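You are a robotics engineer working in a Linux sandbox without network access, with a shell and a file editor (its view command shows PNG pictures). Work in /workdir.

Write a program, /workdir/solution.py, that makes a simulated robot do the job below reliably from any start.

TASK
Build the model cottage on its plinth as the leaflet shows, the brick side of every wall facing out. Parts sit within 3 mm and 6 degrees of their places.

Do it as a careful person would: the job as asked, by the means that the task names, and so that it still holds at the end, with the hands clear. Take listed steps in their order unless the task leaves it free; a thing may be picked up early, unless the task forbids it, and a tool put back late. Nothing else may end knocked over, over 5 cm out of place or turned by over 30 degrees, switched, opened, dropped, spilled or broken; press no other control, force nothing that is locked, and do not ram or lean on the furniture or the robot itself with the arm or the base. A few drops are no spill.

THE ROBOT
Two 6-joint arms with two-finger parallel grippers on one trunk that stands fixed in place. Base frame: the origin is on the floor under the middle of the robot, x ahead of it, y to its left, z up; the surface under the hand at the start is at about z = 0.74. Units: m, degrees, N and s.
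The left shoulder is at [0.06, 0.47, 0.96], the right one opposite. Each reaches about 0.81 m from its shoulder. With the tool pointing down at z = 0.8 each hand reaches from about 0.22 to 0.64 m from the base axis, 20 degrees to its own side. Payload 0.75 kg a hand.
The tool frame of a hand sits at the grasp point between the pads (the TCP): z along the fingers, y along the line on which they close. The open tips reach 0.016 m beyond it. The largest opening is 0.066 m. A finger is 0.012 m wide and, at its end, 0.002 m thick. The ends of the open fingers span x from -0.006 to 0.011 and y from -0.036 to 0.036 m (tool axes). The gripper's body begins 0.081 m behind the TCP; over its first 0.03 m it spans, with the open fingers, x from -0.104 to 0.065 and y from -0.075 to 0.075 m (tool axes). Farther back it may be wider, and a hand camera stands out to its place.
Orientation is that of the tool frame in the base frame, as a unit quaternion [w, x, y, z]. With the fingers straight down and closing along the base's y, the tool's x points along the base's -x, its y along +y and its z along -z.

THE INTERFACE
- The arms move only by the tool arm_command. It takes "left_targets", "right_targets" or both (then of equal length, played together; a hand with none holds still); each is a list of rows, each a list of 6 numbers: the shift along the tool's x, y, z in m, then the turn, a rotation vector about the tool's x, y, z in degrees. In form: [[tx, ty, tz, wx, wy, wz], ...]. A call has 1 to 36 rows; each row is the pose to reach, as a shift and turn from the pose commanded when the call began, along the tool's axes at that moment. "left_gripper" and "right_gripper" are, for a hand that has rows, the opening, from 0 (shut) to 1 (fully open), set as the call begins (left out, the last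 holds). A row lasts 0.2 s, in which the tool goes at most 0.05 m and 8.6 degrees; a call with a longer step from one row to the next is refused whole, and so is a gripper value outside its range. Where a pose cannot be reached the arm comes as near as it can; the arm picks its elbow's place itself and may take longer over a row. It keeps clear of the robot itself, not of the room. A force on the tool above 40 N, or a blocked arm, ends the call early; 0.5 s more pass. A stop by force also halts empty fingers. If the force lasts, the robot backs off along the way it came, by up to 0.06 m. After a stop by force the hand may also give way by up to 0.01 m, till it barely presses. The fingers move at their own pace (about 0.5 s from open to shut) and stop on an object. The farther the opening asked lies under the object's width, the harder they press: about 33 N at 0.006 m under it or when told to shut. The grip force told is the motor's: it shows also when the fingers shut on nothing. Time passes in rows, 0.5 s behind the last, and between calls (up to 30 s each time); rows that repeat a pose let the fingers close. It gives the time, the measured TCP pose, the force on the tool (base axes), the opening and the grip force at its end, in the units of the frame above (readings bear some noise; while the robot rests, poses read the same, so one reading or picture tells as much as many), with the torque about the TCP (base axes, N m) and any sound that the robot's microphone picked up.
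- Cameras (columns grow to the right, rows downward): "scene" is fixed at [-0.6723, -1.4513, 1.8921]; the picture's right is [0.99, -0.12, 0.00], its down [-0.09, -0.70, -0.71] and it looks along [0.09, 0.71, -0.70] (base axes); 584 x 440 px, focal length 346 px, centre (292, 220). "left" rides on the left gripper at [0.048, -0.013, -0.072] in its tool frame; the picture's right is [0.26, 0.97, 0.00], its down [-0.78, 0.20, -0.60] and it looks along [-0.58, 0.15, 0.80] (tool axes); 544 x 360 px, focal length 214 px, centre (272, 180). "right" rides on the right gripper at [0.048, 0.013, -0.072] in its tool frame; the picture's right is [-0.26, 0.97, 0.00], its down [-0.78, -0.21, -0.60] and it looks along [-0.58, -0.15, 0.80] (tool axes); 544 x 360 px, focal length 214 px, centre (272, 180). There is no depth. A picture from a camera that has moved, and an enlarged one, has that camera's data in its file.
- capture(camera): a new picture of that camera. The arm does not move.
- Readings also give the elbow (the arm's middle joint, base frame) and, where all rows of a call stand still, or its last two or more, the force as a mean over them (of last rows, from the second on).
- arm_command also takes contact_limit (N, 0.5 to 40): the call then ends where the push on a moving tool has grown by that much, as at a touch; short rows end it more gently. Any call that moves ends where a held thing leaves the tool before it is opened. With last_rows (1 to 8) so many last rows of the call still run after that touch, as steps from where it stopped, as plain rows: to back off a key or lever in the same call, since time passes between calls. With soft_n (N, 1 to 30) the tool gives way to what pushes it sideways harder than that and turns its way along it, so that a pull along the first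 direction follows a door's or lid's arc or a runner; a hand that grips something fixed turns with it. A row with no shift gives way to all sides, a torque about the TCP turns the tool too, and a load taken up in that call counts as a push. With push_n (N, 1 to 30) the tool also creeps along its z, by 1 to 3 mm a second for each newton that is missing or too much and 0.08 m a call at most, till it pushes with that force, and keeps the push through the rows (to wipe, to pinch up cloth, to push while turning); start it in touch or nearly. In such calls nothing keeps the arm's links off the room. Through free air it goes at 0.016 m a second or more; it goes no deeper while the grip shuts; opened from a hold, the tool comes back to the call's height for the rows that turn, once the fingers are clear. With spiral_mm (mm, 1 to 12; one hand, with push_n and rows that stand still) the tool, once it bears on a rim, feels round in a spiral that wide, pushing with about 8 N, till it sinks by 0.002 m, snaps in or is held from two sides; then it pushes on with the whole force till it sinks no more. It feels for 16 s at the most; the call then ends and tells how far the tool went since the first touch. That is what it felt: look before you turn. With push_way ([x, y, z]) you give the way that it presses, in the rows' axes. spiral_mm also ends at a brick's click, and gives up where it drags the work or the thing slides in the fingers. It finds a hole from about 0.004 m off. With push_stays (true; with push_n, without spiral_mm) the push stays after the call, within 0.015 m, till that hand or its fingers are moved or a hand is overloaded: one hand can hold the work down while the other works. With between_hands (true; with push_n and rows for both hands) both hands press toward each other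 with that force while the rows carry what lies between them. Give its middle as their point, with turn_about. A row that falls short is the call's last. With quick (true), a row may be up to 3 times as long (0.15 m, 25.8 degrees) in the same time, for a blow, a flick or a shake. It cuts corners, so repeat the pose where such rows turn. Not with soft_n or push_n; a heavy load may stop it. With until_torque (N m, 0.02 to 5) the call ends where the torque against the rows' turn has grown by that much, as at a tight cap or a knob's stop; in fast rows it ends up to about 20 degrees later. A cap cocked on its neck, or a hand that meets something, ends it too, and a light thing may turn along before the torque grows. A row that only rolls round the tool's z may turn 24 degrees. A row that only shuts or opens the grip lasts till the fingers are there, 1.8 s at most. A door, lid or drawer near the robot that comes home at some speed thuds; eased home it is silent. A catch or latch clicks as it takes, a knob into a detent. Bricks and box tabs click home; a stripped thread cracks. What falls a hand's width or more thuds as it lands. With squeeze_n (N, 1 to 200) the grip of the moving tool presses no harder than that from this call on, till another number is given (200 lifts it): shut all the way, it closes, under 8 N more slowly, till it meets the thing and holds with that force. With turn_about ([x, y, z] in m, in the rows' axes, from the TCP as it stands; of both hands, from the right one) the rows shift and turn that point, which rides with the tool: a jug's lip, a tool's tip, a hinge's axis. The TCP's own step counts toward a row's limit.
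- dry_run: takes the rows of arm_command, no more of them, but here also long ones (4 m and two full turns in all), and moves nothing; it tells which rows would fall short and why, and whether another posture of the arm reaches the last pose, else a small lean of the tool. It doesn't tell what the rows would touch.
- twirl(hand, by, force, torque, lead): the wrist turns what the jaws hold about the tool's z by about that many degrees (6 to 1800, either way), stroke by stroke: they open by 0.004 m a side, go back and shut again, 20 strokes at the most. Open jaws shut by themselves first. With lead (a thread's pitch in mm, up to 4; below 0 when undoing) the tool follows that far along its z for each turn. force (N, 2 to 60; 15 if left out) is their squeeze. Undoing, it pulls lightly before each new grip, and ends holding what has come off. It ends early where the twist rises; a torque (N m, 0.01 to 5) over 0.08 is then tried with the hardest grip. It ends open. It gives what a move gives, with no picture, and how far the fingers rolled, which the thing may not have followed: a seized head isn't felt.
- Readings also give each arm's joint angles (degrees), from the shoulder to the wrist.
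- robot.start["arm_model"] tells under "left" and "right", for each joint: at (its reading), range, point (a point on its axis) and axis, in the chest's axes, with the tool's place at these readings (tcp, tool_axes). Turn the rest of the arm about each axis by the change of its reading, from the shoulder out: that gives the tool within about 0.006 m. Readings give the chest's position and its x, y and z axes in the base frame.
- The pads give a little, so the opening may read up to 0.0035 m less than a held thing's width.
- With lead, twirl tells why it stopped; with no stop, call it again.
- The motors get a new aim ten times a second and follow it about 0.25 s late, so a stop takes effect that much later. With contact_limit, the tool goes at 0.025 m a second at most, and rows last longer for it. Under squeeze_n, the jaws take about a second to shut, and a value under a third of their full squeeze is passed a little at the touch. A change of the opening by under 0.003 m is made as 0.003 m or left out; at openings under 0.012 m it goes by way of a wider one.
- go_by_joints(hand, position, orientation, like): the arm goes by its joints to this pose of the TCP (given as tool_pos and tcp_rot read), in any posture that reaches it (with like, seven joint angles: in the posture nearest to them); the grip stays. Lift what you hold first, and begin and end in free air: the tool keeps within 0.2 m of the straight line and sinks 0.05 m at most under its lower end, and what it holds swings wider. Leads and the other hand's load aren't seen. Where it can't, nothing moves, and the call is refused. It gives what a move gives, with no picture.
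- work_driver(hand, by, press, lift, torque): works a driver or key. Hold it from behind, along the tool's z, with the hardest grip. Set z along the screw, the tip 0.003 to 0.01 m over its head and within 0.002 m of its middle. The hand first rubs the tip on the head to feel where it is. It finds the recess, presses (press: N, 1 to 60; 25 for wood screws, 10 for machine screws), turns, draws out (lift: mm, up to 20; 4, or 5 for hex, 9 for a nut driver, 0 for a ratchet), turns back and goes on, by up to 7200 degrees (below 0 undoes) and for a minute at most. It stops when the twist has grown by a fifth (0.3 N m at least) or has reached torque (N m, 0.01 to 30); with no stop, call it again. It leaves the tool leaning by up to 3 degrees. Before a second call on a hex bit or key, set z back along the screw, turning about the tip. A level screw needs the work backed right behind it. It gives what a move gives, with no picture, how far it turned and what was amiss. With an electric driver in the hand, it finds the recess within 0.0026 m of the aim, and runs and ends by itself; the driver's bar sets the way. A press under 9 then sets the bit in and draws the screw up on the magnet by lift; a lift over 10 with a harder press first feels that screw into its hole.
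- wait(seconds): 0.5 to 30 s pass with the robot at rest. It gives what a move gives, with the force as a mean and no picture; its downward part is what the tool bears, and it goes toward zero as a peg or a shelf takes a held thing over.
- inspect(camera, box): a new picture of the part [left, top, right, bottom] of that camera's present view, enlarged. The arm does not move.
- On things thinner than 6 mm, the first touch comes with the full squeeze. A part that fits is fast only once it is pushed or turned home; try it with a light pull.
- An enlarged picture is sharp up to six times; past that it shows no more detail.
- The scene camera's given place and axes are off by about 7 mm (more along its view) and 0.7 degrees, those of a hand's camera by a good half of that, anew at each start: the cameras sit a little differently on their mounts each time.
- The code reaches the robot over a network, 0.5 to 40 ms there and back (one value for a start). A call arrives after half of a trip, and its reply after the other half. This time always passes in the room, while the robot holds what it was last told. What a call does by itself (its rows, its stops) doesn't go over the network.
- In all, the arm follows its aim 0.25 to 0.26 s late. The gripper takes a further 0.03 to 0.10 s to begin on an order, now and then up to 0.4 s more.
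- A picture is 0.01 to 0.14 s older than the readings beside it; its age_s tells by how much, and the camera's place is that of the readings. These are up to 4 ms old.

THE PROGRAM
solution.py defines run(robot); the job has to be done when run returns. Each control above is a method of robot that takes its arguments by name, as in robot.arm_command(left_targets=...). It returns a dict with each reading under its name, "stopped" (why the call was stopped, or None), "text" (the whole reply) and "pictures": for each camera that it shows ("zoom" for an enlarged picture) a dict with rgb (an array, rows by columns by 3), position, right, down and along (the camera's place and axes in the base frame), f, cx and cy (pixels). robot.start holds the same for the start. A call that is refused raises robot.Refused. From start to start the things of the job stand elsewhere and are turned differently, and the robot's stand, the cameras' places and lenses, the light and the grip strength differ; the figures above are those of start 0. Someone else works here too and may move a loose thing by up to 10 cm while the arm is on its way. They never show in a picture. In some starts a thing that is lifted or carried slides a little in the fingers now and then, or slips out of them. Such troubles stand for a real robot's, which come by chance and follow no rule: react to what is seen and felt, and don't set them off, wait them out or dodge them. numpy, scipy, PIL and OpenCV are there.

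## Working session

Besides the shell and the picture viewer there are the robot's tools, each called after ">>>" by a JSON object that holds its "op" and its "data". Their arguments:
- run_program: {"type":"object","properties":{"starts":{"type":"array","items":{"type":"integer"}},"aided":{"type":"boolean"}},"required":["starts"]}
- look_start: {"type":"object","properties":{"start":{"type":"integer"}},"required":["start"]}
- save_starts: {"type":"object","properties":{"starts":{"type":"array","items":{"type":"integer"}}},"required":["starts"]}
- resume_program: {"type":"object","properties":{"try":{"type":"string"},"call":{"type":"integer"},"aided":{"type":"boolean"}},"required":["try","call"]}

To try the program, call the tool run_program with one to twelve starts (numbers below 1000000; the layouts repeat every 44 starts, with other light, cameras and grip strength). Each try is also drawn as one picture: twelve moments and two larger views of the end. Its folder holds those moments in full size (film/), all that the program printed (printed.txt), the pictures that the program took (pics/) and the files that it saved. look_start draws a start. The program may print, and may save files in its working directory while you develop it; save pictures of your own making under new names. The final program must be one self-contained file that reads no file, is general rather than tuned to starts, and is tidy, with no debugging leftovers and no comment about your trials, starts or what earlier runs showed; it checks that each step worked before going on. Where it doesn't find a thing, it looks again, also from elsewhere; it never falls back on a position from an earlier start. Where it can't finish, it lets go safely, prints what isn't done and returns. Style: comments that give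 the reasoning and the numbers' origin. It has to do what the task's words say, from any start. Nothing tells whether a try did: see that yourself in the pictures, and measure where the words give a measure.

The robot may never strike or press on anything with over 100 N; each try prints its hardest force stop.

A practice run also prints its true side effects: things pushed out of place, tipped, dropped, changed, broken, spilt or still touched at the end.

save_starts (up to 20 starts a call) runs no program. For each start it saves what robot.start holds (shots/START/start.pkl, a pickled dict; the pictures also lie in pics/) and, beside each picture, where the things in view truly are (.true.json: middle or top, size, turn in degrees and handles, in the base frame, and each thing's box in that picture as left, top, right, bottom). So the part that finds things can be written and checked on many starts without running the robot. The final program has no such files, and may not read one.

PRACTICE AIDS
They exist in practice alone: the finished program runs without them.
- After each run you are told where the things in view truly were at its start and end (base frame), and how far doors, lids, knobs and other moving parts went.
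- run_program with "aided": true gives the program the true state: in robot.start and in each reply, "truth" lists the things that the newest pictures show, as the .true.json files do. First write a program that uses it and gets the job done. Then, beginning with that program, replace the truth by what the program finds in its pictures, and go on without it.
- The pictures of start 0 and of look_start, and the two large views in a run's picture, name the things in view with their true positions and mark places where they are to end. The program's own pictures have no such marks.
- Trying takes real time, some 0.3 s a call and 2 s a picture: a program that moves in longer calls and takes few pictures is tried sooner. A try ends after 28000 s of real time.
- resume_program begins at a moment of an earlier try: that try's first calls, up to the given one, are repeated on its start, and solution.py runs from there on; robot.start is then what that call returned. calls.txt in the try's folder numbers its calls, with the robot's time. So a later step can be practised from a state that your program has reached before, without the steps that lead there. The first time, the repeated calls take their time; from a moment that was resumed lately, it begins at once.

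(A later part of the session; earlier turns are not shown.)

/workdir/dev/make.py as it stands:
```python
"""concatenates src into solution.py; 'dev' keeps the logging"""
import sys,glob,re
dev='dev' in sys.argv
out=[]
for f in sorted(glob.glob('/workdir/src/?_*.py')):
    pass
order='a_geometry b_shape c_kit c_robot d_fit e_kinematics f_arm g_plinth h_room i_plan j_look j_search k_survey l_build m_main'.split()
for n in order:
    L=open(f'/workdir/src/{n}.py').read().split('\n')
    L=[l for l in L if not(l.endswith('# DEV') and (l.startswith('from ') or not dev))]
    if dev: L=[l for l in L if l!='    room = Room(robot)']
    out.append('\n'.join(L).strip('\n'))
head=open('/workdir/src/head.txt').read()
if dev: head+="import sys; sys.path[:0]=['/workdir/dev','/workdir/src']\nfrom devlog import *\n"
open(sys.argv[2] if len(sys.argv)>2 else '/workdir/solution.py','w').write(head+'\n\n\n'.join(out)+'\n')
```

```bash
cd /workdir; python dev/make.py; wc solution.py; sed -n 1,650p solution.py
```

```text
  2854  19454 149198 solution.py
"""Builds the model cottage on its plinth, in the order of the leaflet.

The arms are soft and their readings are degrees off, so everything rests on the hands' cameras:
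models of the parts are fitted to the edges in their pictures. The plinth first serves to calibrate
the arms. Then each part is measured before it is gripped, again over its place (with the other hand
watching from the side), and once more when it has been let go. After any trouble the robot draws
back, looks the whole kit over, searches for what is missing and goes on from there.
"""
import contextlib
import copy
import functools
import itertools
import typing

import cv2
import numpy as np
from scipy.linalg import hadamard
from scipy.optimize import least_squares
from scipy.sparse.csgraph import dijkstra
from scipy.spatial import ConvexHull
from scipy.spatial.transform import Rotation

# ----------------------------------------------------------------------------
# Poses: 4 x 4 matrices, in metres. A small change of a pose is six numbers,
# a turn about the pose's own origin and a shift, both along the base axes.
# ----------------------------------------------------------------------------
MM = 1e-3
DEG = np.pi / 180
EX, EY, EZ = np.eye(3)
GOLDEN = (5 ** 0.5 - 1) / 2
RANDOM = np.random.default_rng(0)


def unit(v):
    v = np.asarray(v, float)
    return v / np.maximum(np.linalg.norm(v, axis=-1, keepdims=True), 1e-12)


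def cross(a, b):
    """np.cross without its overhead."""
    return np.stack([a[..., 1] * b[..., 2] - a[..., 2] * b[..., 1],
                     a[..., 2] * b[..., 0] - a[..., 0] * b[..., 2],
                     a[..., 0] * b[..., 1] - a[..., 1] * b[..., 0]], -1)


def rot(vector):
    """Rotation matrices of one or many rotation vectors (radians)."""
    vector = np.asarray(vector, float)
    if vector.ndim == 1:
        return cv2.Rodrigues(vector)[0]
    return Rotation.from_rotvec(vector.reshape(-1, 3)).as_matrix().reshape(vector.shape + (3,))


def rotvec(R):
    return Rotation.from_matrix(R).as_rotvec()


def pose(p=(0, 0, 0), R=np.eye(3)):
    p, R = np.asarray(p, float), np.asarray(R, float)
    T = np.zeros(np.broadcast_shapes(p.shape[:-1], R.shape[:-2]) + (4, 4))
    T[..., :3, :3], T[..., :3, 3], T[..., 3, 3] = R, p, 1
    return T


def upright(x, y, z, yaw=0.0):
    return pose((x, y, z), rot(EZ * yaw))


def inv(T):
    R = np.swapaxes(T[..., :3, :3], -1, -2)
    return pose(-(R @ T[..., :3, 3:])[..., 0], R)


def apply(T, points):
    return np.asarray(points) @ T[:3, :3].T + T[:3, 3]


def shifted(T, shift):
    return pose(T[..., :3, 3] + shift, T[..., :3, :3])


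def nudged(T, change):
    change = np.asarray(change, float)
    return pose(T[..., :3, 3] + change[..., 3:], rot(change[..., :3]) @ T[..., :3, :3])


def change_to(A, B):
    """The change that takes pose A to pose B."""
    turn = rotvec(B[..., :3, :3] @ np.swapaxes(A[..., :3, :3], -1, -2))
    return np.concatenate([turn, B[..., :3, 3] - A[..., :3, 3]], -1)


def apart(A, B):
    """Distance and angle between two poses."""
    d = change_to(A, B)
    return np.linalg.norm(d[..., 3:], axis=-1), np.linalg.norm(d[..., :3], axis=-1)


def yaw_of(T):
    return np.arctan2(T[1, 0], T[0, 0])


def spread(turn, shift):
    """Six standard deviations from degrees and millimetres (one value or three each)."""
    return np.r_[np.broadcast_to(turn, 3) * DEG, np.broadcast_to(shift, 3) * MM]


def distinct(ways):
    """Directions without those that repeat an earlier one or its opposite."""
    ways = unit(ways)
    return ways[~np.triu(np.abs(ways @ ways.T) > 0.9995, 1).any(0)]


class Solid:
    """A convex body, for hiding and for collisions."""

    def __init__(self, corners):
        hull = ConvexHull(corners)
        self.corners = np.asarray(corners, float)[hull.vertices]
        keep = np.unique(hull.equations.round(5), axis=0, return_index=True)[1]
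        self.planes = hull.equations[keep]      # inside where n.x + d <= 0
        self.middle = (self.corners.min(0) + self.corners.max(0)) / 2
        self.radius = np.linalg.norm(self.corners - self.middle, axis=1).max()
        self.normals = distinct(self.planes[:, :3])
        on = np.abs(self.corners @ self.planes[:, :3].T + self.planes[:, 3]) < 1e-6
        a, b = np.nonzero(np.triu(on @ on.T.astype(int) >= 2, 1))
        self.ways = distinct(self.corners[a] - self.corners[b])

    def gap(self, other, T):
        """The widest gap to another body, whose poses in this one's axes are T (separating axes)."""
        turn = np.swapaxes(T[:, :3, :3], 1, 2)
        crossed = cross((other.ways @ turn)[:, :, None], self.ways).reshape(len(T), -1, 3)
        axes = np.concatenate([self.normals + 0 * T[:, :1, :3], other.normals @ turn,
                               unit(crossed + 1e-9 * self.normals[0])], 1).transpose(0, 2, 1)
        mine, theirs = self.corners @ axes, (other.corners @ turn + T[:, None, :3, 3]) @ axes
        return np.maximum(theirs.min(1) - mine.max(1), mine.min(1) - theirs.max(1)).max(1)

    def outside(self, points):
        """About how far points are outside the body; below zero within it."""
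        return (points @ self.planes[:, :3].T + self.planes[:, 3]).max(-1)

    def entry(self, eyes, points, grow):
        """Where sight lines enter the body, grown by so much: as a share of the way from the eye
        to the point, or 1 where they do not."""
        ray = points - eyes
        eyes = eyes + 0 * ray
        along = np.clip((ray * (self.middle - eyes)).sum(1) / (ray * ray).sum(1), 0, 1)
        miss = eyes + along[:, None] * ray - self.middle
        near = np.flatnonzero((miss * miss).sum(1) < (self.radius + 2 * abs(grow)) ** 2)
        share = np.ones(len(points))
        if len(near):
            start = eyes[near] @ self.planes[:, :3].T + self.planes[:, 3] - grow
            rate = ray[near] @ self.planes[:, :3].T
            t = -start / np.where(np.abs(rate) < 1e-12, 1e-12, rate)
            enter = np.where(rate < 0, t, 0).max(1)
            leave = np.where(rate >= 0, t, 1).min(1)
            # A camera's own housing hides nothing.
            share[near] = np.where((enter < leave) & (start.max(1) > 0.004), enter, 1)
        return share


def clearance(moving, fixed, cap):
    """The least gap, up to `cap`, between moving bodies [(solid, n poses)] and fixed ones [(solid, pose)]."""
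    gaps = np.full(len(moving[0][1]), cap)
    bounds = np.array([(c.min(0), c.max(0)) for c in (apply(T, solid.corners) for solid, T in fixed)])
    for solid, T in moving if len(gaps) else ():
        corners = solid.corners @ np.swapaxes(T[:, :3, :3], 1, 2) + T[:, None, :3, 3]
        low, high = corners.min(1), corners.max(1)
        for k in np.flatnonzero(np.maximum(low.min(0) - bounds[:, 1], bounds[:, 0] - high.max(0)).max(1) < cap):
            least = np.maximum(low - bounds[k, 1], bounds[k, 0] - high).max(1)
            near = np.flatnonzero((least < gaps) & (gaps > 0))
            if len(near):
                gap = fixed[k][0].gap(solid, inv(fixed[k][1]) @ T[near])
                gaps[near] = np.minimum(gaps[near], np.maximum(least[near], gap))
    return gaps


def box_corners(x, y, z):
    return np.array(list(itertools.product(x, y, z)), float)


def grid(x, y, z, pitch):
    """Points that fill a rectangle, at one or more heights."""
    steps = [np.arange(low, high + 1e-9, pitch) for low, high in (x, y)]
    return np.stack(np.meshgrid(*steps, z), -1).reshape(-1, 3)


# ----------------------------------------------------------------------------
# Shapes: what a thing looks like (edges, coloured patches) and the room it takes.
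# ----------------------------------------------------------------------------
# How the logarithm of (red, green, blue) changes across an edge, toward its marked side.
BRIGHTER = unit([1, 1, 1])
BRICKIER = unit([1, 0.3, 0])
WARMER = unit([1, 0, -1])
ANY = np.zeros(3)
MATERIALS = ["table", "wood", "cobble", "floor", "brick", "mortar", "tenon", "plaster",
             "slate", "clay", "green", "black"]


class Shape:
    """Built in millimetres, kept in metres."""

    def __init__(self, pitch=4.0):
        self.pitch = pitch      # spacing of the points along edges
        self.solids, self.rounds, self._edges, self._fine, self._patches = [], [], [], [], []

    def edge(self, a, b, face, other=None, side=None, tone=ANY, fine=False):
        """A straight edge on one face, or between two. `tone` is the change of colour toward
        `side`. Fine edges repeat every few millimetres and so help only a fit that is nearly right."""
        a, b = np.array(a, float), np.array(b, float)
        n = max(1, round(np.linalg.norm(b - a) / self.pitch))
        face = unit(face)
        other = face if other is None else unit(other)
        side = -unit(face + other) if side is None else unit(side)
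        for t in (np.arange(n) + 0.5) / n:
            self._edges.append([(a + t * (b - a)) * MM, unit(b - a), side, tone, face, other])
            self._fine.append(fine)

    def outline(self, corners, face, tone, skip=(), fine=False):
        """The border of a flat convex figure whose inside differs from its ground by `tone`."""
        corners = np.array(corners, float)
        for i, (a, b) in enumerate(zip(corners, np.roll(corners, -1, 0))):
            if i not in skip:
                side = np.cross(face, b - a)
                self.edge(a, b, face, side=side * np.sign(side @ (corners.mean(0) - a)), tone=tone, fine=fine)

    def patch(self, corners, face, material, where=None):
        """A rectangle of one material; `where` picks the points that belong to it."""
        corner, u, _, v = np.array(corners, float)
        u, v = u - corner, v - corner
        nu, nv = (max(1, round(np.linalg.norm(w) / (1.8 * self.pitch))) for w in (u, v))
        area = np.linalg.norm(np.cross(u, v)) / (nu * nv) * MM * MM
        for i, j in itertools.product(range(nu), range(nv)):
            p = corner + u * (i + 0.5) / nu + v * (j + 0.5) / nv
            if where is None or where(p):
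                self._patches.append(np.r_[p * MM, unit(face), area, MATERIALS.index(material)])

    def solid(self, corners):
        self.solids.append(Solid(np.array(corners, float) * MM))

    def creases(self, corners, rise, skip=(), ends=(0, 1), material=None):
        """The edges of a figure swept along `rise`, but for the sides in `skip`; the figure's
        corners run anticlockwise as seen from the end of `rise`."""
        low, rise = np.array(corners, float), np.array(rise, float)
        walls = unit(np.cross(np.roll(low, -1, 0) - low, rise))
        for i, (a, b) in enumerate(zip(low, np.roll(low, -1, 0))):
            if np.cross(walls[i - 1], walls[i]) @ rise > 0 and not {i, (i - 1) % len(low)} & set(skip):
                self.edge(a, a + rise, walls[i], walls[i - 1])
            if i not in skip:
                for end in ends:
                    self.edge(a + end * rise, b + end * rise, walls[i], rise * (2 * end - 1))
                if material:
                    self.patch([a, b, b + rise, a + rise], walls[i], material)

    def box(self, x, y, z, material=None, ends=(0, 1)):
        self.solid(box_corners(x, y, z))
        self.creases(level(x, y, z[0]), (0, 0, z[1] - z[0]), ends=ends, material=material)
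        for end in ends if material else ():
            self.patch(level(x, y, z[end]), EZ * (2 * end - 1), material)

    def turned(self, z, radius, material, rims=(0, 1)):
        """A cylinder or cone about the z axis: heights and radii at its two ends."""
        self.solid(np.r_[circle(0, 0, z[0], radius[0], 8), circle(0, 0, z[1], radius[1], 8)])
        share = np.linspace(0, 1, 2 * max(1, round((z[1] - z[0]) / self.pitch)) + 1)[1::2]
        self.rounds.append(((z[0] + share * (z[1] - z[0])) * MM, (radius[0] + share * (radius[1] - radius[0])) * MM,
                            (radius[1] - radius[0]) / (z[1] - z[0])))
        for end in rims:
            ring = circle(0, 0, z[end], radius[end], 16)
            for a, b in zip(ring, np.roll(ring, -1, 0)):
                self.edge(a, b, (a + b) * [1, 1, 0], EZ * (2 * end - 1))
        low, high = (circle(0, 0, height, sum(radius) / 2, 8) for height in z)
        for i in range(8):
            self.patch([low[i - 1], low[i], high[i], high[i - 1]], (low[i - 1] + low[i]) * [1, 1, 0], material)

    def finish(self):
        self.edges, self.fine = np.array(self._edges).reshape(-1, 6, 3), np.array(self._fine, bool)
        order = np.argsort(np.arange(len(self._patches)) * GOLDEN % 1)      # any first few are a fair sample
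        self.patches = np.array(self._patches).reshape(-1, 8)[order]
        self.shows = 1.0 * np.isin(np.arange(len(MATERIALS)), self.patches[:, 7])     # the odds of each material on it
        self.corners = np.concatenate([s.corners for s in self.solids])
        self.bounds = Solid(box_corners(*zip(self.corners.min(0), self.corners.max(0))))
        self.middle = self.bounds.middle
        return self


def level(x, y, z):
    """The corners of a level rectangle."""
    return np.array([(x[0], y[0], z), (x[1], y[0], z), (x[1], y[1], z), (x[0], y[1], z)], float)


def panel(x, y, z):
    """The corners of an upright rectangle along x."""
    return level(x, z, y)[:, [0, 2, 1]]


def circle(x, y, z, radius, n=12):
    """A polygon whose sides touch the circle at their middles."""
    a = (np.arange(n) + 0.5) * 2 * np.pi / n
    r = radius / np.cos(np.pi / n)
    return np.c_[x + r * np.cos(a), y + r * np.sin(a), np.full(n, z)]


# ----------------------------------------------------------------------------
# The kit, in millimetres, as measured in close pictures. A part's z = 0 is the level
# of the plinth's top when it is built in; its front (bricks, door knob) faces -y.
# ----------------------------------------------------------------------------
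TABLE = 0.74
PLINTH_TOP = TABLE + 0.026
PIER_SOCKETS = [(-65, -26), (65, -26), (65, 64), (-65, 64)]
STACK_SOCKET, DOOR_SLOT, LAMP_HOLE = (30, 19), (-22, -18.4), (88.5, -68)
FLOOR, PATH = ((-65, 65), (-26, 64)), ((-37, -1), (-86, -26))
HOLES = [((x - u, x + u), (y - v, y + v)) for (x, y), u, v in
         [(p, 10.5, 10.5) for p in PIER_SOCKETS + [STACK_SOCKET]] + [(DOOR_SLOT, 17.7, 4.2), (LAMP_HOLE, 6, 6)]]
COURSE, BRICK, JOINT, RELIEF = 9, 21, 0.7, 0.7     # half a joint; how far bricks stand proud
QUARTERS = [rot(EZ * k * np.pi / 2).round() for k in range(4)]


def within(x, y, areas, by=0.0):
    return np.any([(u[0] - by < x) & (x < u[1] + by) & (v[0] - by < y) & (y < v[1] + by) for u, v in areas], 0)


def plinth_shape():
    """Origin: the middle of the top; x to the right and y away, seen from the door."""
    s = Shape(6)
    s.box((-105, 105), (-86, 86), (-26, 0))
    for x, y in HOLES[:-1]:
        s.outline(level(x, y, 0), EZ, -BRIGHTER)
    s.outline(circle(*LAMP_HOLE, 0, 6), EZ, -BRIGHTER)
    for a, b, side in (((-53, -26), (53, -26), EY), ((-53, 64), (53, 64), -EY),
                       ((-65, -14), (-65, 52), EX), ((65, -14), (65, 52), -EX)):
< truncated lines 332-376 >
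... (half, -out, top), -EY, EZ)
        edge((-half, -out, 0), (half, -out, 0), -EY, -EZ)
        edge((out, -out, 0), (out, -out, top), EX, -EY)
        edge((out, -half, 0), (out, -groove, 0), EX, -EZ)
        edge((half, groove, 0), (half, half, 0), EX, -EZ)
        edge((out, -half, top), (out, -mouth, top), EX, EZ)
        edge((half, mouth, top), (half, half, top), EX, EZ)
        edge((out, -groove - 0.3, 0), (out, -groove - 0.3, top - 4), EX, EY)
        edge((half, groove, 0), (half, groove, top - 4), EX, -EY)
        rim = np.array([(half, -mouth, top), (back - 0.7, -mouth, top), (back - 0.7, mouth, top), (half, mouth, top)])
        s.outline(rim[:, swap], EZ, ANY, skip=(3,))
        s.patch(np.array([(half, -3, 0), (half, half, 0), (half, half, top), (half, -3, top)])[:, swap], EX[swap], "mortar")
    s.edge((-out, -out, 0), (-out, -out, top), -EX, -EY)
    s.edge((half, half, 0), (half, half, top), EX, EY)
    s.patch(level((-half, back), (-half, back), top), EZ, "mortar")
    return s.finish()


def add_bricks(s, half, rows, gaps):
    """Running bond from the left on the front of a wall; `gaps` are left bare."""
    def bare(x, z):
        return abs(x) > (half(z) if callable(half) else half) or bool(gaps) and within(x, z, gaps)

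    left = -(half(rows[0] * COURSE) if callable(half) else half)
    s.patch(panel((left, -left), -3, (rows[0] * COURSE, rows[1] * COURSE)), -EY, "brick", lambda p: not bare(p[0], p[2]))
    for row in range(*rows):
        z = (row + 0.5) * COURSE
        for x in np.arange(left + BRICK / 2 * (1 - row % 2), -left + BRICK / 2, BRICK):
            for dx, dz, side in [(dx, sign * 3.8, -sign * EZ) for dx in (-5, 5) for sign in (-1, 1)] + [(-9.8, 0, EX), (9.8, 0, -EX)]:
                p, way = np.array([x + dx, -3.5, z + dz]), np.cross(EY, side)
                if not any(bare(p[0] + k * side[0], p[2] + k * side[2]) for k in (-2, 2)) and p[2] > 1:
                    s.edge(p - way, p + way, -EY, side=side, tone=BRICKIER, fine=True)


def add_window(s, x):
    s.outline(panel((x - 12.4, x + 12.4), -3.9, (26.7, 54)), -EY, BRIGHTER)
    for u, z in itertools.product((x - 5.6, x + 5.6), (34.1, 46.7)):
        s.outline(panel((u - 4.4, u + 4.4), -3.8, (z - 4.95, z + 4.95)), -EY, -BRIGHTER, fine=True)
    return (x - 12.5, x + 12.5), (26.5, 54.5)


def add_slab(s, outline, field, plastered):
    """A wall's outline (x, z), the ends of its brickwork, and the plaster on its back."""
    s.creases([(x, 3, z) for x, z in outline], (0, -6, 0), material="mortar")
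    for sign in (-1, 1):
        s.edge((sign * (field - JOINT), -3.3, 0), (sign * (field - JOINT), -3.3, 72), -EY, side=-sign * EX, tone=BRICKIER)
    back = panel((-field, field), 3.2, (plastered, 72))
    s.outline(back, EY, BRIGHTER, skip=(0,) * (plastered == 0) + (2,) * (len(outline) != 9))
    s.patch(back, EY, "plaster")


def wall_shape(doorway):
    s = Shape(5)
    x = 58.5
    if doorway:
        for u, z in (((-x, -36.2), (0, 72)), ((-7.8, x), (0, 72)), ((-37, -7), (54, 72))):
            s.solid(box_corners(u, (-3, 3), z))
        add_slab(s, [(-x, 0), (-36.2, 0), (-36.2, 54), (-7.8, 54), (-7.8, 0), (x, 0), (x, 72), (-x, 72)], 52.5, 54)
        s.patch(panel((-x, x), 3, (0, 54)), EY, "mortar", lambda p: not -36 < p[0] < -8)
        gaps = [((-36, -8), (-1, 54)), add_window(s, 23.5)]
    else:
        s.solid(box_corners((-x, x), (-3, 3), (0, 72)))
        add_slab(s, [(-x, 0), (x, 0), (x, 72), (-x, 72)], 52.5, 0)
        gaps = [(u, (row * COURSE, (row + 1) * COURSE)) for row, u in
                enumerate([(0, 21), (-10.5, 10.5), (-21, 21), (-31.5, 31.5), (-21, 42)], 3)]
        s.patch(panel((-x, x), -3, (0, 72)), -EY, "mortar", lambda p: within(p[0], p[2], gaps))
        for u, z in gaps:
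            s.outline(panel(u, -3.3, z), -EY, -BRICKIER, skip=(0, 2))
    add_bricks(s, 52.5, (0, 8), gaps + [((-x, x), (72, 80))])
    return s.finish()


def gable_shape():
    s = Shape(5)
    x, eaves, apex = 38.5, 54.5, 121
    head = [(eaves, 72), (eaves, 74), (0, apex), (-eaves, 74), (-eaves, 72)]
    s.solid(box_corners((-x, x), (-3, 3), (0, 72)))
    s.solid([(u, y, z) for u, z in head for y in (-3, 3)])
    add_slab(s, [(-x, 0), (x, 0), (x, 72)] + head + [(-x, 72)], 32.5, 0)

    def half(z):
        return min(eaves, (apex - z) * eaves / 47)

    s.patch(panel((-eaves, eaves), 3, (72, apex)), EY, "mortar", lambda p: abs(p[0]) < half(p[2]))
    add_bricks(s, 32.5, (0, 8), [add_window(s, 0)])
    add_bricks(s, half, (8, 13), [])
    return s.finish()


def door_shape():
    s = Shape(3)
    s.box((-16, 16), (-2.5, 2.5), (-10, 58), "green")
    for x, z in itertools.product(((-9.8, -2), (2, 9.8)), ((5, 22), (28, 49.5))):
        s.outline(panel(x, -2.8, z), -EY, BRIGHTER, fine=True)
    s.outline(circle(10.5, 25, -3.5, 1.4, 6)[:, [0, 2, 1]], -EY, WARMER, fine=True)
    return s.finish()


def stack_shape():
    s = Shape(4)
    s.box((-10.5, 10.5), (-10.5, 10.5), (0, 153))
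    s.patch(level((-10.3, 10.3), (-10.3, 10.3), 153), EZ, "mortar")
    for turn in QUARTERS:
        add_courses(s, (-10.3, 10.3), -10.3, 17, turn)
    add_tenon(s, 16)
    s.turned((153, 161.5), (3.8, 3.8), "tenon", rims=(0,))
    s.turned((161.5, 163), (3.8, 2.4), "tenon", rims=(1,))
    return s.finish()


def lamp_shape():
    s = Shape(3)
    for z, radius, material, rims in (
            ((-15, 0), (4.4, 4.4), "black", (0,)), ((0, 12), (7.8, 7.8), "black", (0,)),
            ((12, 18.5), (7.8, 4), "black", ()), ((18.5, 58.5), (4, 4), "black", ()),
            ((58.5, 74), (6.5, 6.5), "plaster", (0,)), ((74, 75.5), (8.5, 8.5), "black", (0,)),
            ((75.5, 82), (8.5, 1.5), "black", (0,))):
        s.turned(z, radius, material, rims)
    return s.finish()


def pot_shape():
    s = Shape(2)
    s.turned((0, 4.5), (9, 9), "clay", (0,))
    s.turned((4.5, 20), (8, 8), "clay", ())
    s.turned((20, 24), (9, 9), "clay", (0, 1))
    s.outline(circle(0, 0, 24, 4.4, 16), EZ, -BRIGHTER)
    s.outline(circle(0, 0, 0, 5.4, 16), -EZ, -BRIGHTER)
    s.patch(level((-9, 9), (-9, 9), 24), EZ, "clay", lambda p: 5 < np.hypot(p[0], p[1]) < 9)
    return s.finish()


ROOF_APEX = 56.5      # of the underside, above the lower edge of the eaves


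def add_slates(s, turn):
    """The running bond on the front slope, or the one turned from it. Mossy slates stand out; the
    joints of the others are faint, so only every third one counts."""
    down = unit([0, -65, -ROOF_APEX])
    up, mossy = np.cross(down, EX), {(1, 7), (2, 3), (2, 6), (2, 8), (4, 3), (4, 6)}
    for row, column in itertools.product(range(7), range(11)):
        middle, moss = (16 * column - 78 - 8 * (row % 2), 0, ROOF_APEX + 6.5) + (11.8 + 12.1 * row) * down, (row, column) in mossy
        for side, half in ((EX, 8), (-EX, 8), (down, 6.05), (-down, 6.05)) if moss or (row + column) % 3 == 0 else ():
            p, way = middle - side * (half - (0.3 if moss else 1.05)), np.cross(up, side) * (1 + 4 * moss)
            if abs(p[0]) < 84 and 4.5 < p[2] < 56 and (row > 0 or abs(turn[0] @ p - 30) > 15):
                s.edge(turn @ (p - way), turn @ (p + way), turn @ up, side=turn @ side, tone=WARMER if moss else BRIGHTER, fine=not moss)


def roof_shape():
    """Origin: in the middle between the lower edges of the eaves."""
    s = Shape(6)
    half, hole, eaves, lip, thick, crest, fin = 86, (17.5, 42.5), 65, (68, 4), 6.5, 72, 5
    slope = ROOF_APEX / eaves
    up, hole_edge = unit([0, slope, 1]), ROOF_APEX + thick - 12.5 * slope
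    for sign in (-1, 1):
        def section(y, x):
            return np.array([(x, y, ROOF_APEX - y * slope), (x, eaves, 0), (x, *lip),
                             (x, y, ROOF_APEX + thick - y * slope)]) * [1, sign, 1]

        for y, x in ((0, (-half, hole[0])), (0, (hole[1], half)), (12.5, hole)):
            s.solid(np.r_[section(y, x[0]), section(y, x[1])])
        s.creases(section(0, -sign * half), (2 * half * sign, 0, 0), skip=(3,))
        s.patch(np.r_[section(8, -half)[2:], section(8, half)[:1:-1]], up * [1, sign, 1], "slate",
                lambda p: not (hole[0] < p[0] < hole[1] and abs(p[1]) < 13))
        s.patch(np.r_[section(0, -half)[:2], section(0, half)[1::-1]], -up * [1, sign, 1], "black")
        add_slates(s, QUARTERS[1 + sign])
        foot = ROOF_APEX + thick - fin * slope
        rim = np.array([(hole[0], fin, foot), (hole[0], 12.5, hole_edge), (hole[1], 12.5, hole_edge), (hole[1], fin, foot)])
        s.outline(rim * [1, sign, 1], up * [1, sign, 1], ANY, skip=(3,))
        for x in ((-half, hole[0]), (hole[1], half)):
            s.edge((x[0], sign * fin, foot), (x[1], sign * fin, foot), sign * EY, side=EZ, tone=WARMER)
            if sign > 0:
                ridge = [(fin, foot), (fin, crest - 2.4), (fin - 2.2, crest), (2.2 - fin, crest), (-fin, crest - 2.4), (-fin, foot)]
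                s.solid([(u, y, z) for u in x for y, z in ridge])
                s.creases([(x[0], y, z) for y, z in ridge], (x[1] - x[0], 0, 0), skip=(5,), material="clay")
    return s.finish()


def board_shape(rails):
    """Origin: on the table under the middle. Rails: x, y, height, and the holes in them."""
    s = Shape(9)
    s.box((-125, 125), (-145, 145), (0, 8), "wood", ends=(1,))
    for x, y, height, holes in rails:
        s.box(x, y, (8, height), "wood", ends=(1,))
        for u, v, a, b in holes:
            s.outline(level((u - a, u + a), (v - b, v + b), height), EZ, -BRIGHTER)
    return s.finish()


def leaflet_shape():
    """A card that leans back by 30 degrees, and the room of its stand. Origin: under the middle of its lower edge."""
    s = Shape(10)
    card = np.array([(-212, 0, 2), (212, 0, 2), (212, 151, 264), (-212, 151, 264)])
    s.outline(card, (0, -262, 151), ANY)
    s.solid(np.r_[card, box_corners((-212, 212), (200,), (0, 264))])
    # It is white, which looks like table or cobbles; its pictures show all the rest.
    s.finish().shows = np.where(np.isin(MATERIALS, ("table", "cobble")), 1, 0.1)
    return s


PIER_RACK = [(85, y) for y in (-108, -36, 36, 108)]
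WALL_RACK = {"doorway wall": -115, "weathered wall": -50, "first gable": 25, "second gable": 100}
SHAPES = {
    "plinth": plinth_shape(), "pier": pier_shape(), "doorway wall": wall_shape(True),
    "weathered wall": wall_shape(False), "gable": gable_shape(), "door": door_shape(), "stack": stack_shape(),
    "lamp post": lamp_shape(), "pot": pot_shape(), "roof": roof_shape(), "leaflet": leaflet_shape(),
    "wall board": board_shape([((68, 102), (-130, 130), 26, [(x, y, 11, 11) for x, y in PIER_RACK])] + [
        ((-117, 21), (y - 12, y + 12), 30, [(-48, y, 41 if "gable" in name else 61, 5.5)]) for name, y in WALL_RACK.items()]),
    "roof board": board_shape([((-119, 119), (-102, -68), 26, [(-85, -85, 17.7, 4.2)])])}


def site(x, y, yaw=0, z=0):
    return upright(x * MM, y * MM, z * MM, yaw * DEG)


# Where the parts are kept on the two boards. The piers may be anywhere round the wall board.
RACKS = {"wall board": {name: site(-48, y, 0, 10) for name, y in WALL_RACK.items()},
         "roof board": {"door": site(-85, -85, 0, 26), "stack": site(85, -85, 0, 26), "lamp post": site(-20, -85, 0, 26),
                        "pot": site(100, -12, 0, 8), "roof": site(-20, 60, 0, 8)}}
# The leaflet's steps: the parts of a step, and their places on the plinth. Like parts may swap.
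# Door and stack are one step there; the door comes first, as the stack would be in the hand's way.
# For the same reason the back piers come before the front ones.
STEPS = [
    (["door"], [site(*DOOR_SLOT)]),
    (["stack"], [site(*STACK_SOCKET)]),
    ([f"pier {k + 1}" for k in range(4)], [site(*PIER_SOCKETS[k], 90 * k) for k in (2, 3, 1, 0)]),
    (["first gable", "second gable"], [site(-65, 19, -90), site(65, 19, 90)]),
    (["doorway wall"], [site(0, -26)]),
    (["weathered wall"], [site(0, 64, 180)]),
    (["roof"], [site(0, 19, 0, 121 - ROOF_APEX)]),
    (["lamp post"], [site(*LAMP_HOLE)]),
    (["pot"], [site(*STACK_SOCKET, 0, 153)])]
NAMES = [name for names, _ in STEPS for name in names]


def block_shape(*bodies):
    s = Shape()
    for corners in bodies:
        s.solid(corners)
    return s.finish()


@functools.lru_cache(maxsize=None)
def hand_shape(side, opening):
    """A hand in the tool's axes, its fingers so many whole millimetres apart; measured in
    pictures from the other hand."""
    finger = (np.r_[box_corners((-3, 7), (0, 2), (16,)), box_corners((-18, 19), (4, 21.5), (-30,)),
                    box_corners((-27, 27), (5, 28), (-52,))],
              box_corners((12, 32), (5, 26), (-55, -39)), np.r_[box_corners((-25, 25), (4, 28), (-60, -52)),
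                                                               box_corners((-17, 17), (4, 28), (-76,))])
    lens = np.array([55, -14 if side == "left" else 14, -81])
    return block_shape(
        *((corners + [0, opening / 2, 0]) * [1, sign, 1] for corners in finger for sign in (1, -1)),
        np.r_[box_corners((-18, 18), (-76, 76), (-98, -74)), box_corners((-24, 24), (-25, 25), (-98, -80))],  # rail
        box_corners((-70, 16), (-23, 23), (-136, -85)),                                      # motor
        box_corners((-23, 23), (-23, 23), (-13, 13)) @ rot(EY * 25 * DEG).T + [-86, 0, -117],  # idle camera
        box_corners((-9, 9), (-9, 9), (-9, 9)) @ rot(EY * -36 * DEG).T + lens,               # camera
        box_corners((25, 50), (lens[1] - 4, lens[1] + 4), (-90, -78)),                       # its stalk
        np.r_[circle(0, 0, -132, 38, 8), circle(0, 0, -230, 38, 8)])                         # wrist


FOREARM_SHAPE = block_shape(np.r_[circle(0, 0, -30, 36, 8), circle(0, 0, 300, 36, 8)])
# The table, and the robot's own trunk, shoulders and mast (base axes); the trunk as large as dry runs take it to be.
SURROUNDINGS = block_shape(box_corners((100, 1500), (-1200, 1200), (600, 1000 * TABLE)),
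                           box_corners((-300, 177), (-560, 560), (600, 875)),
                           box_corners((-300, 140), (-560, 560), (600, 980)),
                           box_corners((-300, 100), (-130, 130), (980, 1900)))
# Until the kit has been looked at, or while a part is missing, the hands stay over the tallest part (the
# stack on the plinth), farther out over the leaflet, and off the nearest that the room's sides can be.
UNKNOWN = block_shape(box_corners((200, 900), (-700, 700), (700, 930)), box_corners((700, 900), (-400, 400), (700, 1020)),
                      box_corners((-300, 900), (645, 700), (700, 2000)), box_corners((450, 900), (-700, -620), (700, 2000)))
# Other things lie beyond the boards at either side; then come the room's wall on the left and a shelf
# on the right. Origin: on the table midway between the boards.
OUTSKIRTS = block_shape(box_corners((-150, 480), (-800, -440), (0, 50)), box_corners((-150, 480), (520, 800), (0, 50)),
                        box_corners((-800, 480), (715, 800), (0, 1200)), box_corners((80, 480), (-800, -740), (0, 1200)))
```

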